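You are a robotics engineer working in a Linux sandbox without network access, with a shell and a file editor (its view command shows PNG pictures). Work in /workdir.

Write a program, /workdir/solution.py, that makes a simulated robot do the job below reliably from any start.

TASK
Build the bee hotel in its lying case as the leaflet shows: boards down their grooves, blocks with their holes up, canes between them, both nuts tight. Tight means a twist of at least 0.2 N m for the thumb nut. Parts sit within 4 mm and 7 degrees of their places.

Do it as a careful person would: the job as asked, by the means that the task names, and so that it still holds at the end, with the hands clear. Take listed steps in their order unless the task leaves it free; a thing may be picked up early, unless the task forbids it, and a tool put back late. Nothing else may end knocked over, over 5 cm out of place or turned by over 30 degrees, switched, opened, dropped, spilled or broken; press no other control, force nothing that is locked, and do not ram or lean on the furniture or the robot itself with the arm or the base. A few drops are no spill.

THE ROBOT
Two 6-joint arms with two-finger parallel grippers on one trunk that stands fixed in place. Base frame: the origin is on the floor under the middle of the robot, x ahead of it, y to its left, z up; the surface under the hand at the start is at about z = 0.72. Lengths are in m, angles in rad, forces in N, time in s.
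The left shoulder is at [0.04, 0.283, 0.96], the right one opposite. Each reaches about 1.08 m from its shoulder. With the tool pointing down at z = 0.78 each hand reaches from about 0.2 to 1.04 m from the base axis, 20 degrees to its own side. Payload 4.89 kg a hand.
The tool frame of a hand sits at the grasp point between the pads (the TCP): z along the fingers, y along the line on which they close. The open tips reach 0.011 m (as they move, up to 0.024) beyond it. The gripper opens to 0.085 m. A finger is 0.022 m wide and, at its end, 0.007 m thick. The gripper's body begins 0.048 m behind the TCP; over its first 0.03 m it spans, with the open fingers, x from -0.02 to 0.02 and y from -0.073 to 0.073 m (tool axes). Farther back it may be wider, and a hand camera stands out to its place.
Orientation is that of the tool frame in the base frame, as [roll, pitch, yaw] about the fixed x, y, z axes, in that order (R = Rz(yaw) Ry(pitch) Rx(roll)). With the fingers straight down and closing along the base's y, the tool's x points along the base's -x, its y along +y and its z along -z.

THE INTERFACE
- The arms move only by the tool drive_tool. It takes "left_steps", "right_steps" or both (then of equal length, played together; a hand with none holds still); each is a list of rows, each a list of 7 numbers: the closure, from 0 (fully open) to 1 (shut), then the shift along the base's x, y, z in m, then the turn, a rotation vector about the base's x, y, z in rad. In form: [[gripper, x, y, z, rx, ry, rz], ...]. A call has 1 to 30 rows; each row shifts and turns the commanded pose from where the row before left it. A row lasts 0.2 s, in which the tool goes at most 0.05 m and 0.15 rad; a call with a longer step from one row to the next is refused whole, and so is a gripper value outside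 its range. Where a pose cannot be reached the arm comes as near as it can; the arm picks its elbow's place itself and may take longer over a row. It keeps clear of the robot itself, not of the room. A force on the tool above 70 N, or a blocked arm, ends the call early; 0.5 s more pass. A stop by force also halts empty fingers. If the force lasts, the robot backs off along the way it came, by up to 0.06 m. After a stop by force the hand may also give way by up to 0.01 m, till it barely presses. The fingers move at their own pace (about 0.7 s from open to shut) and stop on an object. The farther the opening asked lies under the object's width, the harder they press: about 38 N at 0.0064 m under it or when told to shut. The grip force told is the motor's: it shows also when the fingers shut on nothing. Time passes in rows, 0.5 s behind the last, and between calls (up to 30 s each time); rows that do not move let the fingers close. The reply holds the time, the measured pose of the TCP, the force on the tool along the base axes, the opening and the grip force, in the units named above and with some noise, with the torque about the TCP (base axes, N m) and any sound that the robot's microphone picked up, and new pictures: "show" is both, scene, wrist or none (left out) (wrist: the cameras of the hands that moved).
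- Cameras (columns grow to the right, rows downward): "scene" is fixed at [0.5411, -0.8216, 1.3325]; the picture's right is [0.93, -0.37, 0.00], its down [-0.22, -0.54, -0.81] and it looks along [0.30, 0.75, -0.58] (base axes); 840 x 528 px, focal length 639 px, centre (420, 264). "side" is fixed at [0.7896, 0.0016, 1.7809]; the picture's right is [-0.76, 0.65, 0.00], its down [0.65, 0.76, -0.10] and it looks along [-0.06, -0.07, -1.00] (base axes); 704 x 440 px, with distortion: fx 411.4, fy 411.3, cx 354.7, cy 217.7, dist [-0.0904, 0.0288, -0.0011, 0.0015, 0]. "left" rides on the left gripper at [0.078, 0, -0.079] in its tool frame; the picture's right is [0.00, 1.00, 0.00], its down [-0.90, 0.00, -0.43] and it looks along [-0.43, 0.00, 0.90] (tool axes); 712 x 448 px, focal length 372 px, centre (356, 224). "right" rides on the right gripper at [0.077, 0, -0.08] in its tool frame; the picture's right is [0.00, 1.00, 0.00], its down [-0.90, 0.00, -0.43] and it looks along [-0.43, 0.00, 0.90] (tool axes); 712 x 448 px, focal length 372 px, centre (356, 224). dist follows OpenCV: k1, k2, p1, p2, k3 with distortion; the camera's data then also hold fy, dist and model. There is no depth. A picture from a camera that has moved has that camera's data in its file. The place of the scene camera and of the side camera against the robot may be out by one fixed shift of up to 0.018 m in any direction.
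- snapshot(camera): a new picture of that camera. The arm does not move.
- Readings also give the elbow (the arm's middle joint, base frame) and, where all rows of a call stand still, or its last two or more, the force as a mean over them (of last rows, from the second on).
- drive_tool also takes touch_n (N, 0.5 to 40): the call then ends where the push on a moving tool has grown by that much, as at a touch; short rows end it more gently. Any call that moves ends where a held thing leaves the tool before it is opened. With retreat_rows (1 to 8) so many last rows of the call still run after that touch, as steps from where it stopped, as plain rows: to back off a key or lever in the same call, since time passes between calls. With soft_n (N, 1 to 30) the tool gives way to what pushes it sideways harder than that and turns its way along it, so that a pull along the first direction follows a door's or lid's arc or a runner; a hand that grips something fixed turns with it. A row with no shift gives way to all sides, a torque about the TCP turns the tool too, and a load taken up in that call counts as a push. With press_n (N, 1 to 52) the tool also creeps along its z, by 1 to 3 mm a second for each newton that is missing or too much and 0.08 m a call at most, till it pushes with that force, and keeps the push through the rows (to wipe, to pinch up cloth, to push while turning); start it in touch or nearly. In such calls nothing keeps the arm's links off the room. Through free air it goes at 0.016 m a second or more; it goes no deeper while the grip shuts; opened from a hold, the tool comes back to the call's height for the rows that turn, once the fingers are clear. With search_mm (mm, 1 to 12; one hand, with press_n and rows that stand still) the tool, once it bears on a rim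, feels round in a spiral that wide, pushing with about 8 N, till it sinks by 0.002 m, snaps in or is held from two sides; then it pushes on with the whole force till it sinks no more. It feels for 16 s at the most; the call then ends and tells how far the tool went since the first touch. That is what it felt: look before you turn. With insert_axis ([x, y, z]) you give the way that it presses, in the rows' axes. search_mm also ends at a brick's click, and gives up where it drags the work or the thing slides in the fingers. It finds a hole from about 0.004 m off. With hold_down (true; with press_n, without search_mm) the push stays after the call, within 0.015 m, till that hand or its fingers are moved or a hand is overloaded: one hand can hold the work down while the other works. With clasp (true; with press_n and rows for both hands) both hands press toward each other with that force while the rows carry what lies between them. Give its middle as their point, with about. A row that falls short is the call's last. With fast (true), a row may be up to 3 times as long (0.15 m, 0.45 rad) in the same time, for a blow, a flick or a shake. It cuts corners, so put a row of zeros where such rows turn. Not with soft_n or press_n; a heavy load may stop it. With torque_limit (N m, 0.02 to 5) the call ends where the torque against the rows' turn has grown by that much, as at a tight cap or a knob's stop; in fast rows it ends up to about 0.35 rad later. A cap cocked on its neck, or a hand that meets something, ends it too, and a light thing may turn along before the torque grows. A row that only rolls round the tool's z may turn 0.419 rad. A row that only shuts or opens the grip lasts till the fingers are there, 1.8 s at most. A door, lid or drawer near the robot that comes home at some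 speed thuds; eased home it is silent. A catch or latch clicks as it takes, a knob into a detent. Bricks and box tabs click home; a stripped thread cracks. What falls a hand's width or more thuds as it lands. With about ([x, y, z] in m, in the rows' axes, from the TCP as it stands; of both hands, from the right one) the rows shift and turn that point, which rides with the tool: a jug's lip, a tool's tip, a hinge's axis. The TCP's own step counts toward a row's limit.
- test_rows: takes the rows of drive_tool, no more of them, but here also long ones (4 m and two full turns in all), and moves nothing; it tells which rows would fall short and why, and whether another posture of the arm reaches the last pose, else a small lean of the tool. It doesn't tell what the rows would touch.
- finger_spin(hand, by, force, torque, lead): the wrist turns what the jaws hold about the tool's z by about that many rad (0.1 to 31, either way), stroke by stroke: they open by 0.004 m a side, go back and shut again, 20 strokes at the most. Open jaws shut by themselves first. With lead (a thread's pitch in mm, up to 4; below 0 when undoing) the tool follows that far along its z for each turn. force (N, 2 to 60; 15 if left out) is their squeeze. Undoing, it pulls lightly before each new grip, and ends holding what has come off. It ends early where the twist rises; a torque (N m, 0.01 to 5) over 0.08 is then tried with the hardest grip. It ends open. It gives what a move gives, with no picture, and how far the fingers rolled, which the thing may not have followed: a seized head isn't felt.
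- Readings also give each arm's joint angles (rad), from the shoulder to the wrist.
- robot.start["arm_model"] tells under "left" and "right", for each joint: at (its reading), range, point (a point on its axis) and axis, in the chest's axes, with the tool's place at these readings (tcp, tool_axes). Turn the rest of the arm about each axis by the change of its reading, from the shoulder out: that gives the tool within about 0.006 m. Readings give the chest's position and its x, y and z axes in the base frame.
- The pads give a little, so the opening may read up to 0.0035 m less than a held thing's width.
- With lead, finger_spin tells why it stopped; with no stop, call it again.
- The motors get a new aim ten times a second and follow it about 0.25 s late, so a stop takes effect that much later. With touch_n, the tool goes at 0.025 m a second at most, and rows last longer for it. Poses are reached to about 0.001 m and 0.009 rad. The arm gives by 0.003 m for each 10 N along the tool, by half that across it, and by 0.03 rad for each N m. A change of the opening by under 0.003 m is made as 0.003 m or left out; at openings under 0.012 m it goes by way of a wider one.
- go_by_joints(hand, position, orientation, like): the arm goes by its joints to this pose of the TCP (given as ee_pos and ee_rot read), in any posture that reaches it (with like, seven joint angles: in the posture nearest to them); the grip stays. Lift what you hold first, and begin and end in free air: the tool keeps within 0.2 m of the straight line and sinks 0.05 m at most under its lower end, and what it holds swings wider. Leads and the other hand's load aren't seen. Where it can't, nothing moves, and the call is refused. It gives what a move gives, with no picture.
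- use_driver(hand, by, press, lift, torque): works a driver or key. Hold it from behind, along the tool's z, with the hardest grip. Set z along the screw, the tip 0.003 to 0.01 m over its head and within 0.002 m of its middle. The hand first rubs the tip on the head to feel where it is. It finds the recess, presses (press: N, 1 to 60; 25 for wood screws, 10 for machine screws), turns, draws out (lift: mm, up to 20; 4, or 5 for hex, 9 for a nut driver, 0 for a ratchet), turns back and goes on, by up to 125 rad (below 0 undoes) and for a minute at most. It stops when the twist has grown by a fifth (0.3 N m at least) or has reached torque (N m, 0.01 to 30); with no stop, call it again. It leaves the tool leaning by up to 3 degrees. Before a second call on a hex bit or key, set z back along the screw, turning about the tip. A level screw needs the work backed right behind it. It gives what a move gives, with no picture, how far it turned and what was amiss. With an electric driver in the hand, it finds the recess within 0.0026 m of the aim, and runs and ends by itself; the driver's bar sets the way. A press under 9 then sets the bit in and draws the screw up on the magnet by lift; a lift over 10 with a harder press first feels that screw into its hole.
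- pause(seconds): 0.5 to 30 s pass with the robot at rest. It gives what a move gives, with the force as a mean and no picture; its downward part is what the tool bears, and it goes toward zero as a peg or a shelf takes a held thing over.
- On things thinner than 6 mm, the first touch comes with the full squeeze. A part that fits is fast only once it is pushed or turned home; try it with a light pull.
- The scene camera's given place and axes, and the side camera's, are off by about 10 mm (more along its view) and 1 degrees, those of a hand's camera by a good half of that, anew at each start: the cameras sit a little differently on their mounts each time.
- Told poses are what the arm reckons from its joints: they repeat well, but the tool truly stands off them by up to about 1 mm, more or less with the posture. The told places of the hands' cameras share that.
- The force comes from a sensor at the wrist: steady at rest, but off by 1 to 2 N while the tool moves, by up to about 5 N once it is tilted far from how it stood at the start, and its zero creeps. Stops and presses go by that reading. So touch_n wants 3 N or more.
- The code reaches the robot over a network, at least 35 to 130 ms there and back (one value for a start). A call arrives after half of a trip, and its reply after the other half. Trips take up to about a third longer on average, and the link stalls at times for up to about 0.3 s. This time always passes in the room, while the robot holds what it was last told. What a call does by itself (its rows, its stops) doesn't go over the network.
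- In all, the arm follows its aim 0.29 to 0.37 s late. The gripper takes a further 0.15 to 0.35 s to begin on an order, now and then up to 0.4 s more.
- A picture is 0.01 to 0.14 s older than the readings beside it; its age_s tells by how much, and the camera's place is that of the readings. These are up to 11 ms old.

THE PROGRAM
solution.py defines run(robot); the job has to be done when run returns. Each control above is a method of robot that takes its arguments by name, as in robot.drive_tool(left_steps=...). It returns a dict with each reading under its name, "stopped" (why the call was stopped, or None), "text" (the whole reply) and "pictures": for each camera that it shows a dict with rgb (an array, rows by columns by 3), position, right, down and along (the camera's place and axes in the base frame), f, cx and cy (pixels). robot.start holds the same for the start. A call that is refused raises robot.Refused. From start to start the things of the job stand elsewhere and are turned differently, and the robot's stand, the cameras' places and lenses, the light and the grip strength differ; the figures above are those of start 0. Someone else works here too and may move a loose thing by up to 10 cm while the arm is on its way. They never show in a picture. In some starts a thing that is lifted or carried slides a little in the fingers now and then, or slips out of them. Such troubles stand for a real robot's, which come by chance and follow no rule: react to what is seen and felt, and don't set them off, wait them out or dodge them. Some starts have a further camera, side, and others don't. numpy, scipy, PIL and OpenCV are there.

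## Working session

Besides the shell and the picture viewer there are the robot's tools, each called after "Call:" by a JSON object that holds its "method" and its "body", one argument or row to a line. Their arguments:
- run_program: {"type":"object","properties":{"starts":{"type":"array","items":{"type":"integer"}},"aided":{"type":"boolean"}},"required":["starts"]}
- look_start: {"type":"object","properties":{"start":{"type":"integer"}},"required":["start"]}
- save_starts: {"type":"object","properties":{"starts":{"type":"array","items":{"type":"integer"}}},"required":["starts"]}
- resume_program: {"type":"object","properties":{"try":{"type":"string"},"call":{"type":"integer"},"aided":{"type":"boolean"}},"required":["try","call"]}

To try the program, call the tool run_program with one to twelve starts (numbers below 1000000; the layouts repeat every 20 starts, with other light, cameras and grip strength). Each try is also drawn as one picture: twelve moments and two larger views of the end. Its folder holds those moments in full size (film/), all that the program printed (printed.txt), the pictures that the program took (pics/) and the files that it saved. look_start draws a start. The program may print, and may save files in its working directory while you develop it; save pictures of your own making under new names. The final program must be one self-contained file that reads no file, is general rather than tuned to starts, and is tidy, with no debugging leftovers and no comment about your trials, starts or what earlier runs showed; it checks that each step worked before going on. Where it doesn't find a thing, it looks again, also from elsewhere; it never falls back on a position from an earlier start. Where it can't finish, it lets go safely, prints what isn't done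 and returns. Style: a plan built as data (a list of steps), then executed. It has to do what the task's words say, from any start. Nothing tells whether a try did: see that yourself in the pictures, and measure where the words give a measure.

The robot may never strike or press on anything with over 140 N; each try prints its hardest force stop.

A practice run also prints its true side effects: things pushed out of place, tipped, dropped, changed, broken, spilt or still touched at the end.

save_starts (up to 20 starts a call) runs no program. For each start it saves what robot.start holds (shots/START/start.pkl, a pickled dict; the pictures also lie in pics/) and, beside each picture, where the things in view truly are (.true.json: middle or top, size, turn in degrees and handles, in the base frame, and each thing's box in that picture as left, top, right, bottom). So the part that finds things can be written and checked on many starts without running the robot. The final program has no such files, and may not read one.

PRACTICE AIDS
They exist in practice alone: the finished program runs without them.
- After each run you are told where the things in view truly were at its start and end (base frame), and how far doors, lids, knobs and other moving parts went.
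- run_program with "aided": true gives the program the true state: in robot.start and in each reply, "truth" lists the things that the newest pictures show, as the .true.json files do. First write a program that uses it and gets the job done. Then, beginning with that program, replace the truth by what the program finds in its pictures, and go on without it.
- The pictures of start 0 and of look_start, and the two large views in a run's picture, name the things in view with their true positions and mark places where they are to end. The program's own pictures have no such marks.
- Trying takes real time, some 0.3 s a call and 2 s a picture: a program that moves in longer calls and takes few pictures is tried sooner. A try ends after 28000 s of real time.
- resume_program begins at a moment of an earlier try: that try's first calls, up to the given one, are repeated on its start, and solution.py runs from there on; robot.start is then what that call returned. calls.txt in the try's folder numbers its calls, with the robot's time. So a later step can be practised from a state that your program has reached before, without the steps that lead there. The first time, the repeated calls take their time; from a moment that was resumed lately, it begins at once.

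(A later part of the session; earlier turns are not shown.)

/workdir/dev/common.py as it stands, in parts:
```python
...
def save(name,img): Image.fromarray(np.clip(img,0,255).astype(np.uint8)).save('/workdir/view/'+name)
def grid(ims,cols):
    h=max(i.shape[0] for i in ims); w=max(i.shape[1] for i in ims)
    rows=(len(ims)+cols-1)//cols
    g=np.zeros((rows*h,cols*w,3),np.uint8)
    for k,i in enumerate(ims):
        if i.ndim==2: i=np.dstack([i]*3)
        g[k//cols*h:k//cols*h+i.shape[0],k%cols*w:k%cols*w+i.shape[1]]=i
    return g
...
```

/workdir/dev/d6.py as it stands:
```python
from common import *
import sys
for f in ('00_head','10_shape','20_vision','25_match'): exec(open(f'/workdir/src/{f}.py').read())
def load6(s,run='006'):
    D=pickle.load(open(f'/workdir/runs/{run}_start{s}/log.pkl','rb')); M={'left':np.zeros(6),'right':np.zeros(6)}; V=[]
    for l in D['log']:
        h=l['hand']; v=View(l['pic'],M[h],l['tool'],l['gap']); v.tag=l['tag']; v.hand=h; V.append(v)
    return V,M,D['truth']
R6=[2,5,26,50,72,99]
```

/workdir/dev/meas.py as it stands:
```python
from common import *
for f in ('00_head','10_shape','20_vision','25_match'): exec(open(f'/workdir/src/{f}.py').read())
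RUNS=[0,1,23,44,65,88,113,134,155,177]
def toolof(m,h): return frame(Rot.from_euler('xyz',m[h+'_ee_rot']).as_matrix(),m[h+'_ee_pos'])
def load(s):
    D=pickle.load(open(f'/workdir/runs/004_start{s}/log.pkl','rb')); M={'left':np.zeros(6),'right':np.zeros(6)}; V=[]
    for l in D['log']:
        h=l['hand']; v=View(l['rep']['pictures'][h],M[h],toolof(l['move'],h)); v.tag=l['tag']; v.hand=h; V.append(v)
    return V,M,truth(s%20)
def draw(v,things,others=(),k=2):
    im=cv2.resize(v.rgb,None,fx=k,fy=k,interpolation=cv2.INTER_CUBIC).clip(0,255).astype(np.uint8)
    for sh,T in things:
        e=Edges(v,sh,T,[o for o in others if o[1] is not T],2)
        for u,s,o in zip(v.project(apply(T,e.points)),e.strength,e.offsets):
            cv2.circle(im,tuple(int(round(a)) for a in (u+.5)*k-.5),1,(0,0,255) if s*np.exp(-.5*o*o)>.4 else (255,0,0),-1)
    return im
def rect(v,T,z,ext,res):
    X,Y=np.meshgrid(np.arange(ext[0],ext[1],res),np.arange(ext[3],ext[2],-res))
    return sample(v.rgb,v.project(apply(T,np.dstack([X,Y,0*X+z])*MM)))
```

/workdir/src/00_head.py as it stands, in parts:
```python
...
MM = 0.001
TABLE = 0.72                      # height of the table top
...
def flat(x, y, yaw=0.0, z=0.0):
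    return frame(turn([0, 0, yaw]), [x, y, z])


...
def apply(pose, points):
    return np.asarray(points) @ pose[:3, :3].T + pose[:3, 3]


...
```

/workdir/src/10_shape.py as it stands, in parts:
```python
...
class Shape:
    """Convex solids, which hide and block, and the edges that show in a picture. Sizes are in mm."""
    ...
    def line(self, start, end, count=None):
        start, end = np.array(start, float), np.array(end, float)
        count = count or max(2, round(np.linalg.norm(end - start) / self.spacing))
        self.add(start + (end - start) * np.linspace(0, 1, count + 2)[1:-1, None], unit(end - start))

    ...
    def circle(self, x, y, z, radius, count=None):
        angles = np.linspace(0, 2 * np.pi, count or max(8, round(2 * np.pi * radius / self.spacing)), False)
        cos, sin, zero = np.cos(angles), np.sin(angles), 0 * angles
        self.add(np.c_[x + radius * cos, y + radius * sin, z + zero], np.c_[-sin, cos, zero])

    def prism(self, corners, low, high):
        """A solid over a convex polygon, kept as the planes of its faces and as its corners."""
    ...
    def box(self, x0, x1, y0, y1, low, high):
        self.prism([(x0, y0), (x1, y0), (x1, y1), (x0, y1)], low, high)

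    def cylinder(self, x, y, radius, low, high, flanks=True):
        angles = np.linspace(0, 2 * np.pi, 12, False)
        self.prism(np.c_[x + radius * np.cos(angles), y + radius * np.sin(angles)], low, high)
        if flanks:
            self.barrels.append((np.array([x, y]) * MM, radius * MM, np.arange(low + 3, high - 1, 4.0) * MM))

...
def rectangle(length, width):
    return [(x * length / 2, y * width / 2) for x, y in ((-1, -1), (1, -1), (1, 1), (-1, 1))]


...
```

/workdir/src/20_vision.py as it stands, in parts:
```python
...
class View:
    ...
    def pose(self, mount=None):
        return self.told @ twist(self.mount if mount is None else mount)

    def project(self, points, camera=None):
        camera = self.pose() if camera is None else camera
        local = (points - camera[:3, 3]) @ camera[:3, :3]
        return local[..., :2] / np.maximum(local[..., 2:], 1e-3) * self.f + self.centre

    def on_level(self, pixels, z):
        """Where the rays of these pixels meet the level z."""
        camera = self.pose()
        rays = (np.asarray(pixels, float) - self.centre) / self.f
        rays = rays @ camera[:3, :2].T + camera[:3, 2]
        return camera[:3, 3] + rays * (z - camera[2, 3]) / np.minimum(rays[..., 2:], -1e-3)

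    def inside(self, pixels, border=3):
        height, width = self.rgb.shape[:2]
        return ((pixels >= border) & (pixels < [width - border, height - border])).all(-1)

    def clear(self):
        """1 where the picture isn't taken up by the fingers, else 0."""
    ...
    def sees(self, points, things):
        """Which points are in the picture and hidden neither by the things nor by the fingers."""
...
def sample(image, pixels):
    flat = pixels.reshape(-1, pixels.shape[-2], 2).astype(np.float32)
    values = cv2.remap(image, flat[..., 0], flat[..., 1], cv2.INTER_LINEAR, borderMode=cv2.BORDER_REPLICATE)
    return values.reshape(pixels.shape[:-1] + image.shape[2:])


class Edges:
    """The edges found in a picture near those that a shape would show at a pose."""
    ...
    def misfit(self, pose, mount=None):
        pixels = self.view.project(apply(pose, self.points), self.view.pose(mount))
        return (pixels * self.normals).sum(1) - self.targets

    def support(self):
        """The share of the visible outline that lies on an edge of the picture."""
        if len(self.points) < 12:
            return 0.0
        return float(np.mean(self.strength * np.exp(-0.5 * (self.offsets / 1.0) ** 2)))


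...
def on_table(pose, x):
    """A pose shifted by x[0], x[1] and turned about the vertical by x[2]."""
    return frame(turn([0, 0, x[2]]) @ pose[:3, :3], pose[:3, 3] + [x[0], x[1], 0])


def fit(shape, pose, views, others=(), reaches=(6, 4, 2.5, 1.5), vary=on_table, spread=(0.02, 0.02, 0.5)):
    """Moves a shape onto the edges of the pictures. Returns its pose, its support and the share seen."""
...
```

```bash
cd /workdir/dev && cat >> d6.py <<'E'
def loadc(s):
    V,M,tr=load6(s); C=pickle.load(open('/workdir/dev/cal6.pkl','rb'))
    for h in M: M[h][:]=C[s,h][0]
    return V,M,tr,{h:C[s,h][1] for h in M}
def rect(v,T,z,ext,res):
    X,Y=np.meshgrid(np.arange(ext[0],ext[1],res),np.arange(ext[3],ext[2],-res))
    return sample(v.rgb,v.project(apply(T,np.dstack([X,Y,0*X+z])*MM)))
def tpose(t): return flat(*t['centre'][:2],np.radians(t['yaw']),TABLE)
def near(tr,n,v):
    c=v.on_level(v.centre,.76); return min([t for t in tr if t['name']==n],key=lambda t:np.linalg.norm(np.array(t['centre'][:2])-c[:2]))
def draw(v,things,others=(),k=2):
    im=cv2.resize(v.rgb,None,fx=k,fy=k,interpolation=cv2.INTER_CUBIC).clip(0,255).astype(np.uint8)
    for sh,T in things:
        e=Edges(v,sh,T,[o for o in others if o[1] is not T],2)
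        for u,s,o in zip(v.project(apply(T,e.points)),e.strength,e.offsets):
            cv2.circle(im,tuple(int(round(a)) for a in (u+.5)*k-.5),1,(0,0,255) if s*np.exp(-.5*o*o)>.4 else (255,0,0),-1)
    return im
E
python3 -c "
from d6 import *
V,M,tr,C=loadc(26)
save('a.png',grid([V[i].rgb for i in (28,29,32,35)],2))
ims=[]
for i in (11,15):
    v=V[i]; ims.append(rect(v,tpose(near(tr,v.tag,v)),64,(-30,30,-25,25),.2))
v=V[17]; ims.append(rect(v,tpose(near(tr,v.tag,v)),8,(-90,90,-45,45),.2))
save('b.png',np.concatenate([np.concatenate([ims[0],ims[1],0*ims[0]],1),ims[2]],0))
"
```

```text
(no output)
```

View /workdir/view/a.png

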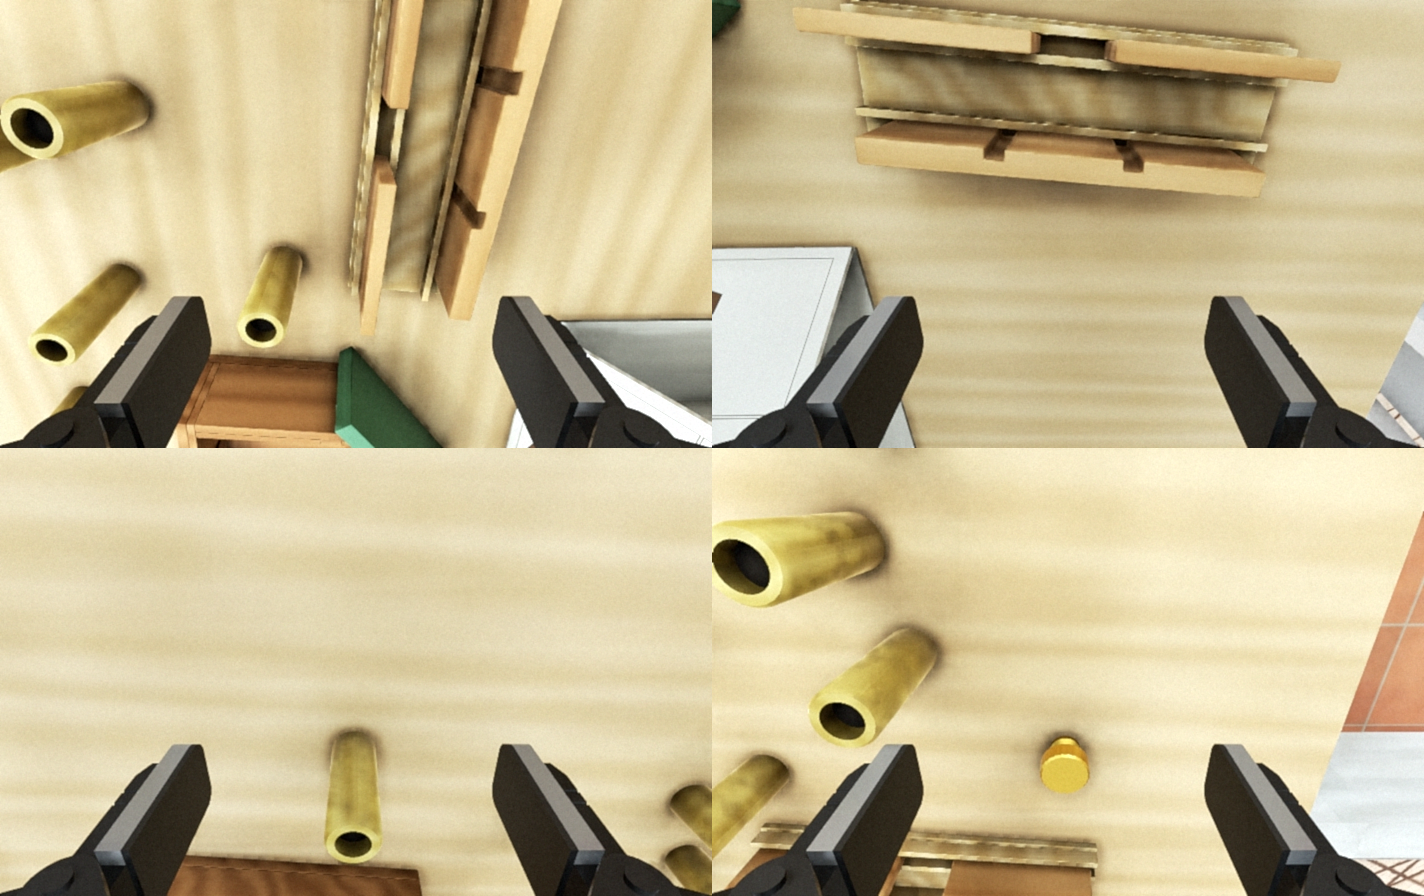

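View /workdir/view/b.png

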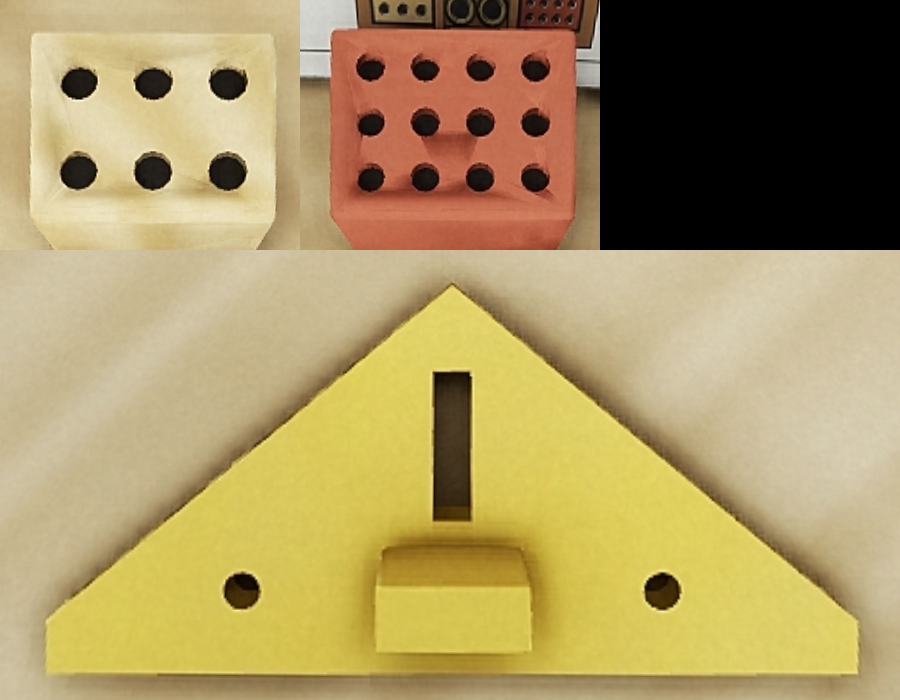

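```bash
cd /workdir/dev && python3 -c "
from d6 import *
ims=[]
def crops(name,n,size,z,k):
    out=[]
    for s in R6:
        V,M,tr,C=loadc(s)
        for t in tr:
            if t['name']!=name: continue
            p=np.array([*t['centre'][:2],z])
            for v in V:
                u=v.project(p); e=v.pose()[:3,3]; d=np.linalg.norm(p-e); side=np.linalg.norm((p-e)[:2])/d
                r=size/d*v.f
                if v.inside(u,int(r*.8)) and v.clear()[int(u[1]),int(u[0])]: out.append((side**2/d,v,u,r))
    out.sort(key=lambda o:-o[0])
    for _,v,u,r in out[:n*k:k]:
        ims.append(cv2.warpAffine(v.rgb,np.array([[150/r,0,150-u[0]*150/r],[0,150/r,150-u[1]*150/r]]),(300,300),flags=cv2.INTER_CUBIC).clip(0,255))
crops('clay block',4,.05,.752,2); crops('thumb nut',4,.025,.732,1); crops('bamboo cane',2,.04,.753,3); crops('divider',2,.05,.75,3)
save('a.png',grid(ims,4))
"
```

```text
(no output)
```

View /workdir/view/a.png

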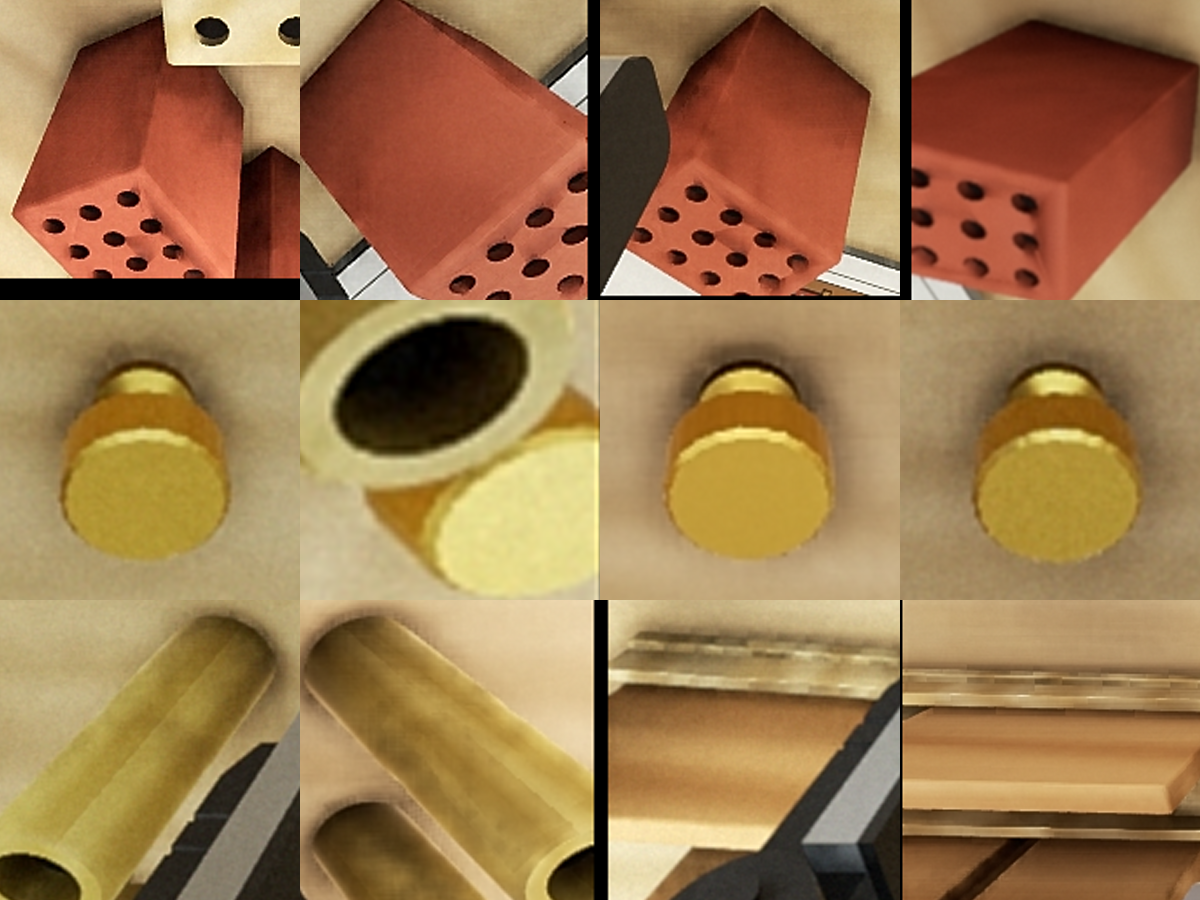

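```bash
cd /workdir/dev && cat > m3.py <<'E'
from d6 import *
from scipy.spatial import cKDTree
def poly(S,c,z,n,closed=True):
    for a,b in zip(c,[*c[1:],c[0]] if closed else c[1:]): S.line((*a,z),(*b,z),n)
def block(holes):
    def f(d):
        g=type('g',(),d); S=Shape(); poly(S,rectangle(g.a,g.b),g.h,14); poly(S,rectangle(g.a0,g.b0),0,14); S.box(-g.a/2+.5,g.a/2-.5,-g.b/2+.5,g.b/2-.5,0,g.h-.5)
        for x,y in rectangle(g.av,g.bv): S.line((x,y,4),(x,y,60),14)
        for i,j in holes: S.circle(i*g.px,j*g.py,g.hh,g.r,8)
        return S
    return f
def gable(d):
    g=type('g',(),d); S=Shape(); c=[(0,g.ay),(g.w,g.sy),(g.w,g.by),(-g.w,g.by),(-g.w,g.sy)]
    for a,b,n in zip(c,[*c[1:],c[0]],[36,4,50,4,36]): S.line((*a,g.t),(*b,g.t),n)
    S.prism(c,0,g.t-.3)
    for m in (-1,1): S.circle(m*g.hx,0,g.t,g.r,10)
    poly(S,[(g.sw,g.s0),(g.sw,g.s1),(-g.sw,g.s1),(-g.sw,g.s0)],g.t,6)
    poly(S,[(g.lw,g.l0),(g.lw,g.l1),(-g.lw,g.l1),(-g.lw,g.l0)],g.lz,8); S.box(-g.lw,g.lw,g.l0,g.l1,0,g.lz-.3)
    return S
def cane(d):
    g=type('g',(),d); S=Shape(); S.circle(0,0,g.h,g.R,28); S.circle(0,0,g.h,g.r,20); S.circle(0,0,0,g.R0,28); S.cylinder(0,0,12.3,0,g.h-.3,False); return S
def nut(d):
    g=type('g',(),d); S=Shape(); S.circle(0,0,g.h,g.R,28); S.circle(0,0,g.h0,g.R,28); S.circle(0,0,0,g.r,20); S.cylinder(0,0,12.9,g.h0,g.h-.3,False);  S.cylinder(0,0,g.r-.1,0,g.h0,False); return S
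def shelf(d):
    g=type('g',(),d); S=Shape(); w=g.w/2
    c=[(-g.l/2,w),(g.l/2,w),(g.l/2,-w),(30+g.gw,-w),(30+g.gw,-w+g.gd),(30-g.gw,-w+g.gd),(30-g.gw,-w),(-30+g.gw,-w),(-30+g.gw,-w+g.gd),(-30-g.gw,-w+g.gd),(-30-g.gw,-w),(-g.l/2,-w)]
    for a,b,n in zip(c,[*c[1:],c[0]],[60,5,20,3,4,3,20,3,4,3,20,5]): S.line((*a,g.h),(*b,g.h),n)
    return S
def divider(d):
    g=type('g',(),d); S=Shape(); c=rectangle(g.l,g.w)
    for a,b,n in zip(c,[*c[1:],c[0]],[30,4,30,4]): S.line((*a,g.h),(*b,g.h),n)
    return S
def run(name,model,d,fixed=()):
    G=[]
    for s in R6:
        V,M,tr,C=DATA[s]
        for t in tr:
            if t['name']!=name: continue
            for h in M:
                p=np.array(t['centre']); vs=[v for v in V if v.hand==h and v.inside(v.project(p),30) and np.linalg.norm(p-v.pose()[:3,3])<.24]
                if len(vs)>=2:
                    T,sup,sh=fit(model(d),tpose(t),vs)
                    vs=[v for v in vs if Edges(v,model(d),T,(),2).support()>.3]
                    if len(vs)>=2: G.append([vs,T])
    keys=[k for k in d if k not in fixed]
    for reach in (4,3,2.5,2,2):
        S=model(d); A=np.zeros((len(keys),)*2); b=np.zeros(len(keys)); dS=[(model({**d,k:d[k]+.01}).points-S.points)/.01 for k in keys]; kd=cKDTree(S.points); sups=[]
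        for g in G:
            vs,T=g; T,sup,_=fit(S,T,vs,reaches=(reach,)); g[1]=T; sups.append(sup)
            obs=[Edges(v,S,T,(),reach) for v in vs]; f=lambda y:np.concatenate([e.misfit(on_table(T,y)) for e in obs]); x=np.zeros(3); r=f(x)
            J=[(f(x+1e-5*e)-r)/1e-5 for e in np.eye(3)]; idx=[kd.query(e.points)[1] for e in obs]
            for dk in dS:
                for e,i in zip(obs,idx): e.points=S.points[i]+dk[i]*.01
                J.append((f(x)-r)/.01)
            J=np.array(J).T; w=np.concatenate([e.strength for e in obs])/(1+(r/(.6*reach))**2)**2
            N=J.T*w@J+np.diag([0,0,1]+[0]*len(keys)); n=J.T*w@r; K=N[3:,:3]@np.linalg.inv(N[:3,:3]); A+=N[3:,3:]-K@N[:3,3:]; b+=n[3:]-K@n[:3]
        for k,dx in zip(keys,np.linalg.solve(A+1e-1*np.eye(len(keys)),b)): d[k]-=dx
    print(name,len(G),np.round(np.percentile(sups,[0,50,100]),2),{k:round(float(v),2) for k,v in d.items()})
    return G,model(d)
DATA={s:loadc(s) for s in R6}
if __name__=='__main__':
    B=dict(a=49.3,b=37.5,h=64,a0=50,b0=38,av=50,bv=38,hh=64)
    run('timber block',block([(i,j) for i in (-1,0,1) for j in (-.5,.5)]),dict(B,px=15,py=18,r=3.6))
    run('clay block',block([(i,j) for i in (-1.5,-.5,.5,1.5) for j in (-1,0,1)]),dict(B,px=11,py=11,r=2.8))
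    for s in R6:
        for t in DATA[s][2]:
            if t['name']=='yellow gable': t['centre']=apply(tpose(t),[0,-.0225,.01])
    run('yellow gable',gable,dict(ay=61.5,w=81,sy=-6,by=-16.5,t=8,hx=42,r=3.7,sw=3.8,s0=14,s1=44,lw=14,l0=-6,l1=6,lz=26))
    run('bamboo cane',cane,dict(h=66,R=12.5,r=8,R0=12.5))
    run('thumb nut',nut,dict(h=23.5,R=13,h0=10,r=8))
    run('grooved shelf',shelf,dict(l=178,w=12,gw=4.5,gd=5,h=55))
    run('divider',divider,dict(l=88,w=8,h=55))
E
time python3 m3.py
```

```text
timber block 12 [0.7  0.79 0.84] {'a': 49.58, 'b': 38.38, 'h': 63.35, 'a0': 48.79, 'b0': 37.54, 'av': 48.64, 'bv': 37.86, 'hh': 64.26, 'px': 14.98, 'py': 17.91, 'r': 3.58}
clay block 12 [0.77 0.86 0.9 ] {'a': 49.39, 'b': 38.35, 'h': 63.41, 'a0': 48.55, 'b0': 37.08, 'av': 49.05, 'bv': 37.3, 'hh': 64.35, 'px': 11.0, 'py': 11.02, 'r': 2.72}
yellow gable 6 [0.87 0.9  0.91] {'ay': 61.19, 'w': 81.15, 'sy': -5.89, 'by': -16.6, 't': 8.28, 'hx': 42.02, 'r': 3.48, 'sw': 3.74, 's0': 14.19, 's1': 43.81, 'lw': 13.94, 'l0': -5.91, 'l1': 7.77, 'lz': 25.67}
bamboo cane 22 [0.32 0.73 0.78] {'h': 66.37, 'R': 11.55, 'r': 7.7, 'R0': 12.0}
thumb nut 6 [0.72 0.78 0.83] {'h': 22.9, 'R': 13.04, 'h0': 11.51, 'r': 8.41}
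grooved shelf 6 [0.91 0.93 0.94] {'l': 177.48, 'w': 11.84, 'gw': 4.45, 'gd': 4.95, 'h': 54.76}
divider 11 [0.84 0.88 0.95] {'l': 87.32, 'w': 8.0, 'h': 54.81}
real	0m12.085s
user	0m10.470s
sys	0m1.801s
```

```bash
cd /workdir/dev
cat > m4.py <<'E'
from d6 import *
import meas
FACE={'timber block':[(x,y,64) for x in (-21,-7.5,7.5,21) for y in (-15,0,15)],'clay block':[(x,y,64) for x in (-22,-11,0,11,22) for y in (-5.5,5.5)],
'bamboo cane':[(10*np.cos(a),10*np.sin(a),66) for a in np.arange(0,6.2,.5)],'thumb nut':[(5*np.cos(a),5*np.sin(a),24) for a in np.arange(0,6.2,.5)],
'yellow gable':[(x,y,8) for x in (-25,25) for y in (-30,-10,0)],'grooved shelf':[(x,2,55) for x in range(-80,80,10)],'divider':[(x,0,55) for x in range(-40,40,5)],
'hotel case':[(m*t*111.6,183-89.5-t*92,65) for m in (-1,1) for t in np.linspace(.1,.9,5)]}
out={k:[] for k in FACE}; tabs=[]
def chroma(rgb):
    l=np.log(rgb+20); return np.stack([l[...,0]-l[...,1],l[...,1]-l[...,2],l.mean(-1)],-1)
C4=pickle.load(open('cal.pkl','rb'))
def sets():
    for s in R6: V,M,tr,C=loadc(s); yield V,tr
    for s in meas.RUNS:
        V,M,tr=meas.load(s)
        for h in M: M[h][:]=C4[s,h][0]+np.r_[0,.0013,-.0027,0,0,0]*-1
        yield V,tr
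for V,tr in sets():
    for h in ('left','right'):
        vs=[v for v in V if v.hand==h]
        if not vs: continue
        ref=[]
        for v in vs:
            if v.tag=='survey':
                P=np.array([(x,y,.72) for x in np.arange(.46,.85,.01) for y in np.arange(-.55,.33,.01)]); u=v.project(P); u=u[v.inside(u)]
                ref.append(chroma(sample(v.rgb,u)))
        ref=np.median(np.concatenate(ref),0); tabs.append(ref)
        for v in vs:
            for t in tr:
                P=apply(tpose(t),np.array(FACE[t['name']])*MM)
                if v.sees(P,[]).all(): out[t['name']].append(np.median(chroma(sample(v.rgb,v.project(P))),0)-ref)
np.set_printoptions(precision=2,suppress=True,linewidth=150)
print('table',np.percentile(tabs,[0,50,100],axis=0).T.ravel())
for k,o in out.items(): print(k,len(o),np.percentile(o,[2,50,98],axis=0).T.ravel())
E
python3 m4.py
```

```text
table [0.06 0.09 0.2  0.18 0.24 0.3  5.16 5.29 5.4 ]
timber block 225 [-0.06 -0.02  0.   -0.07 -0.    0.06 -0.04  0.09  0.24]
clay block 202 [ 0.41  0.48  0.56 -0.02  0.03  0.07 -0.58 -0.4  -0.22]
bamboo cane 463 [-0.07 -0.03  0.02  0.03  0.15  0.29 -0.22  0.02  0.19]
thumb nut 74 [-0.06  0.06  0.11  0.08  0.55  0.6  -0.45 -0.28  0.17]
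yellow gable 82 [-0.04  0.    0.02  0.4   0.52  0.6  -0.18 -0.09  0.05]
grooved shelf 63 [ 0.02  0.05  0.08  0.05  0.1   0.15 -0.18 -0.02  0.11]
divider 179 [ 0.    0.05  0.14  0.02  0.09  0.2  -0.3  -0.02  0.15]
hotel case 174 [-0.49 -0.44 -0.39 -0.06 -0.    0.02 -0.42 -0.28 -0.13]
```

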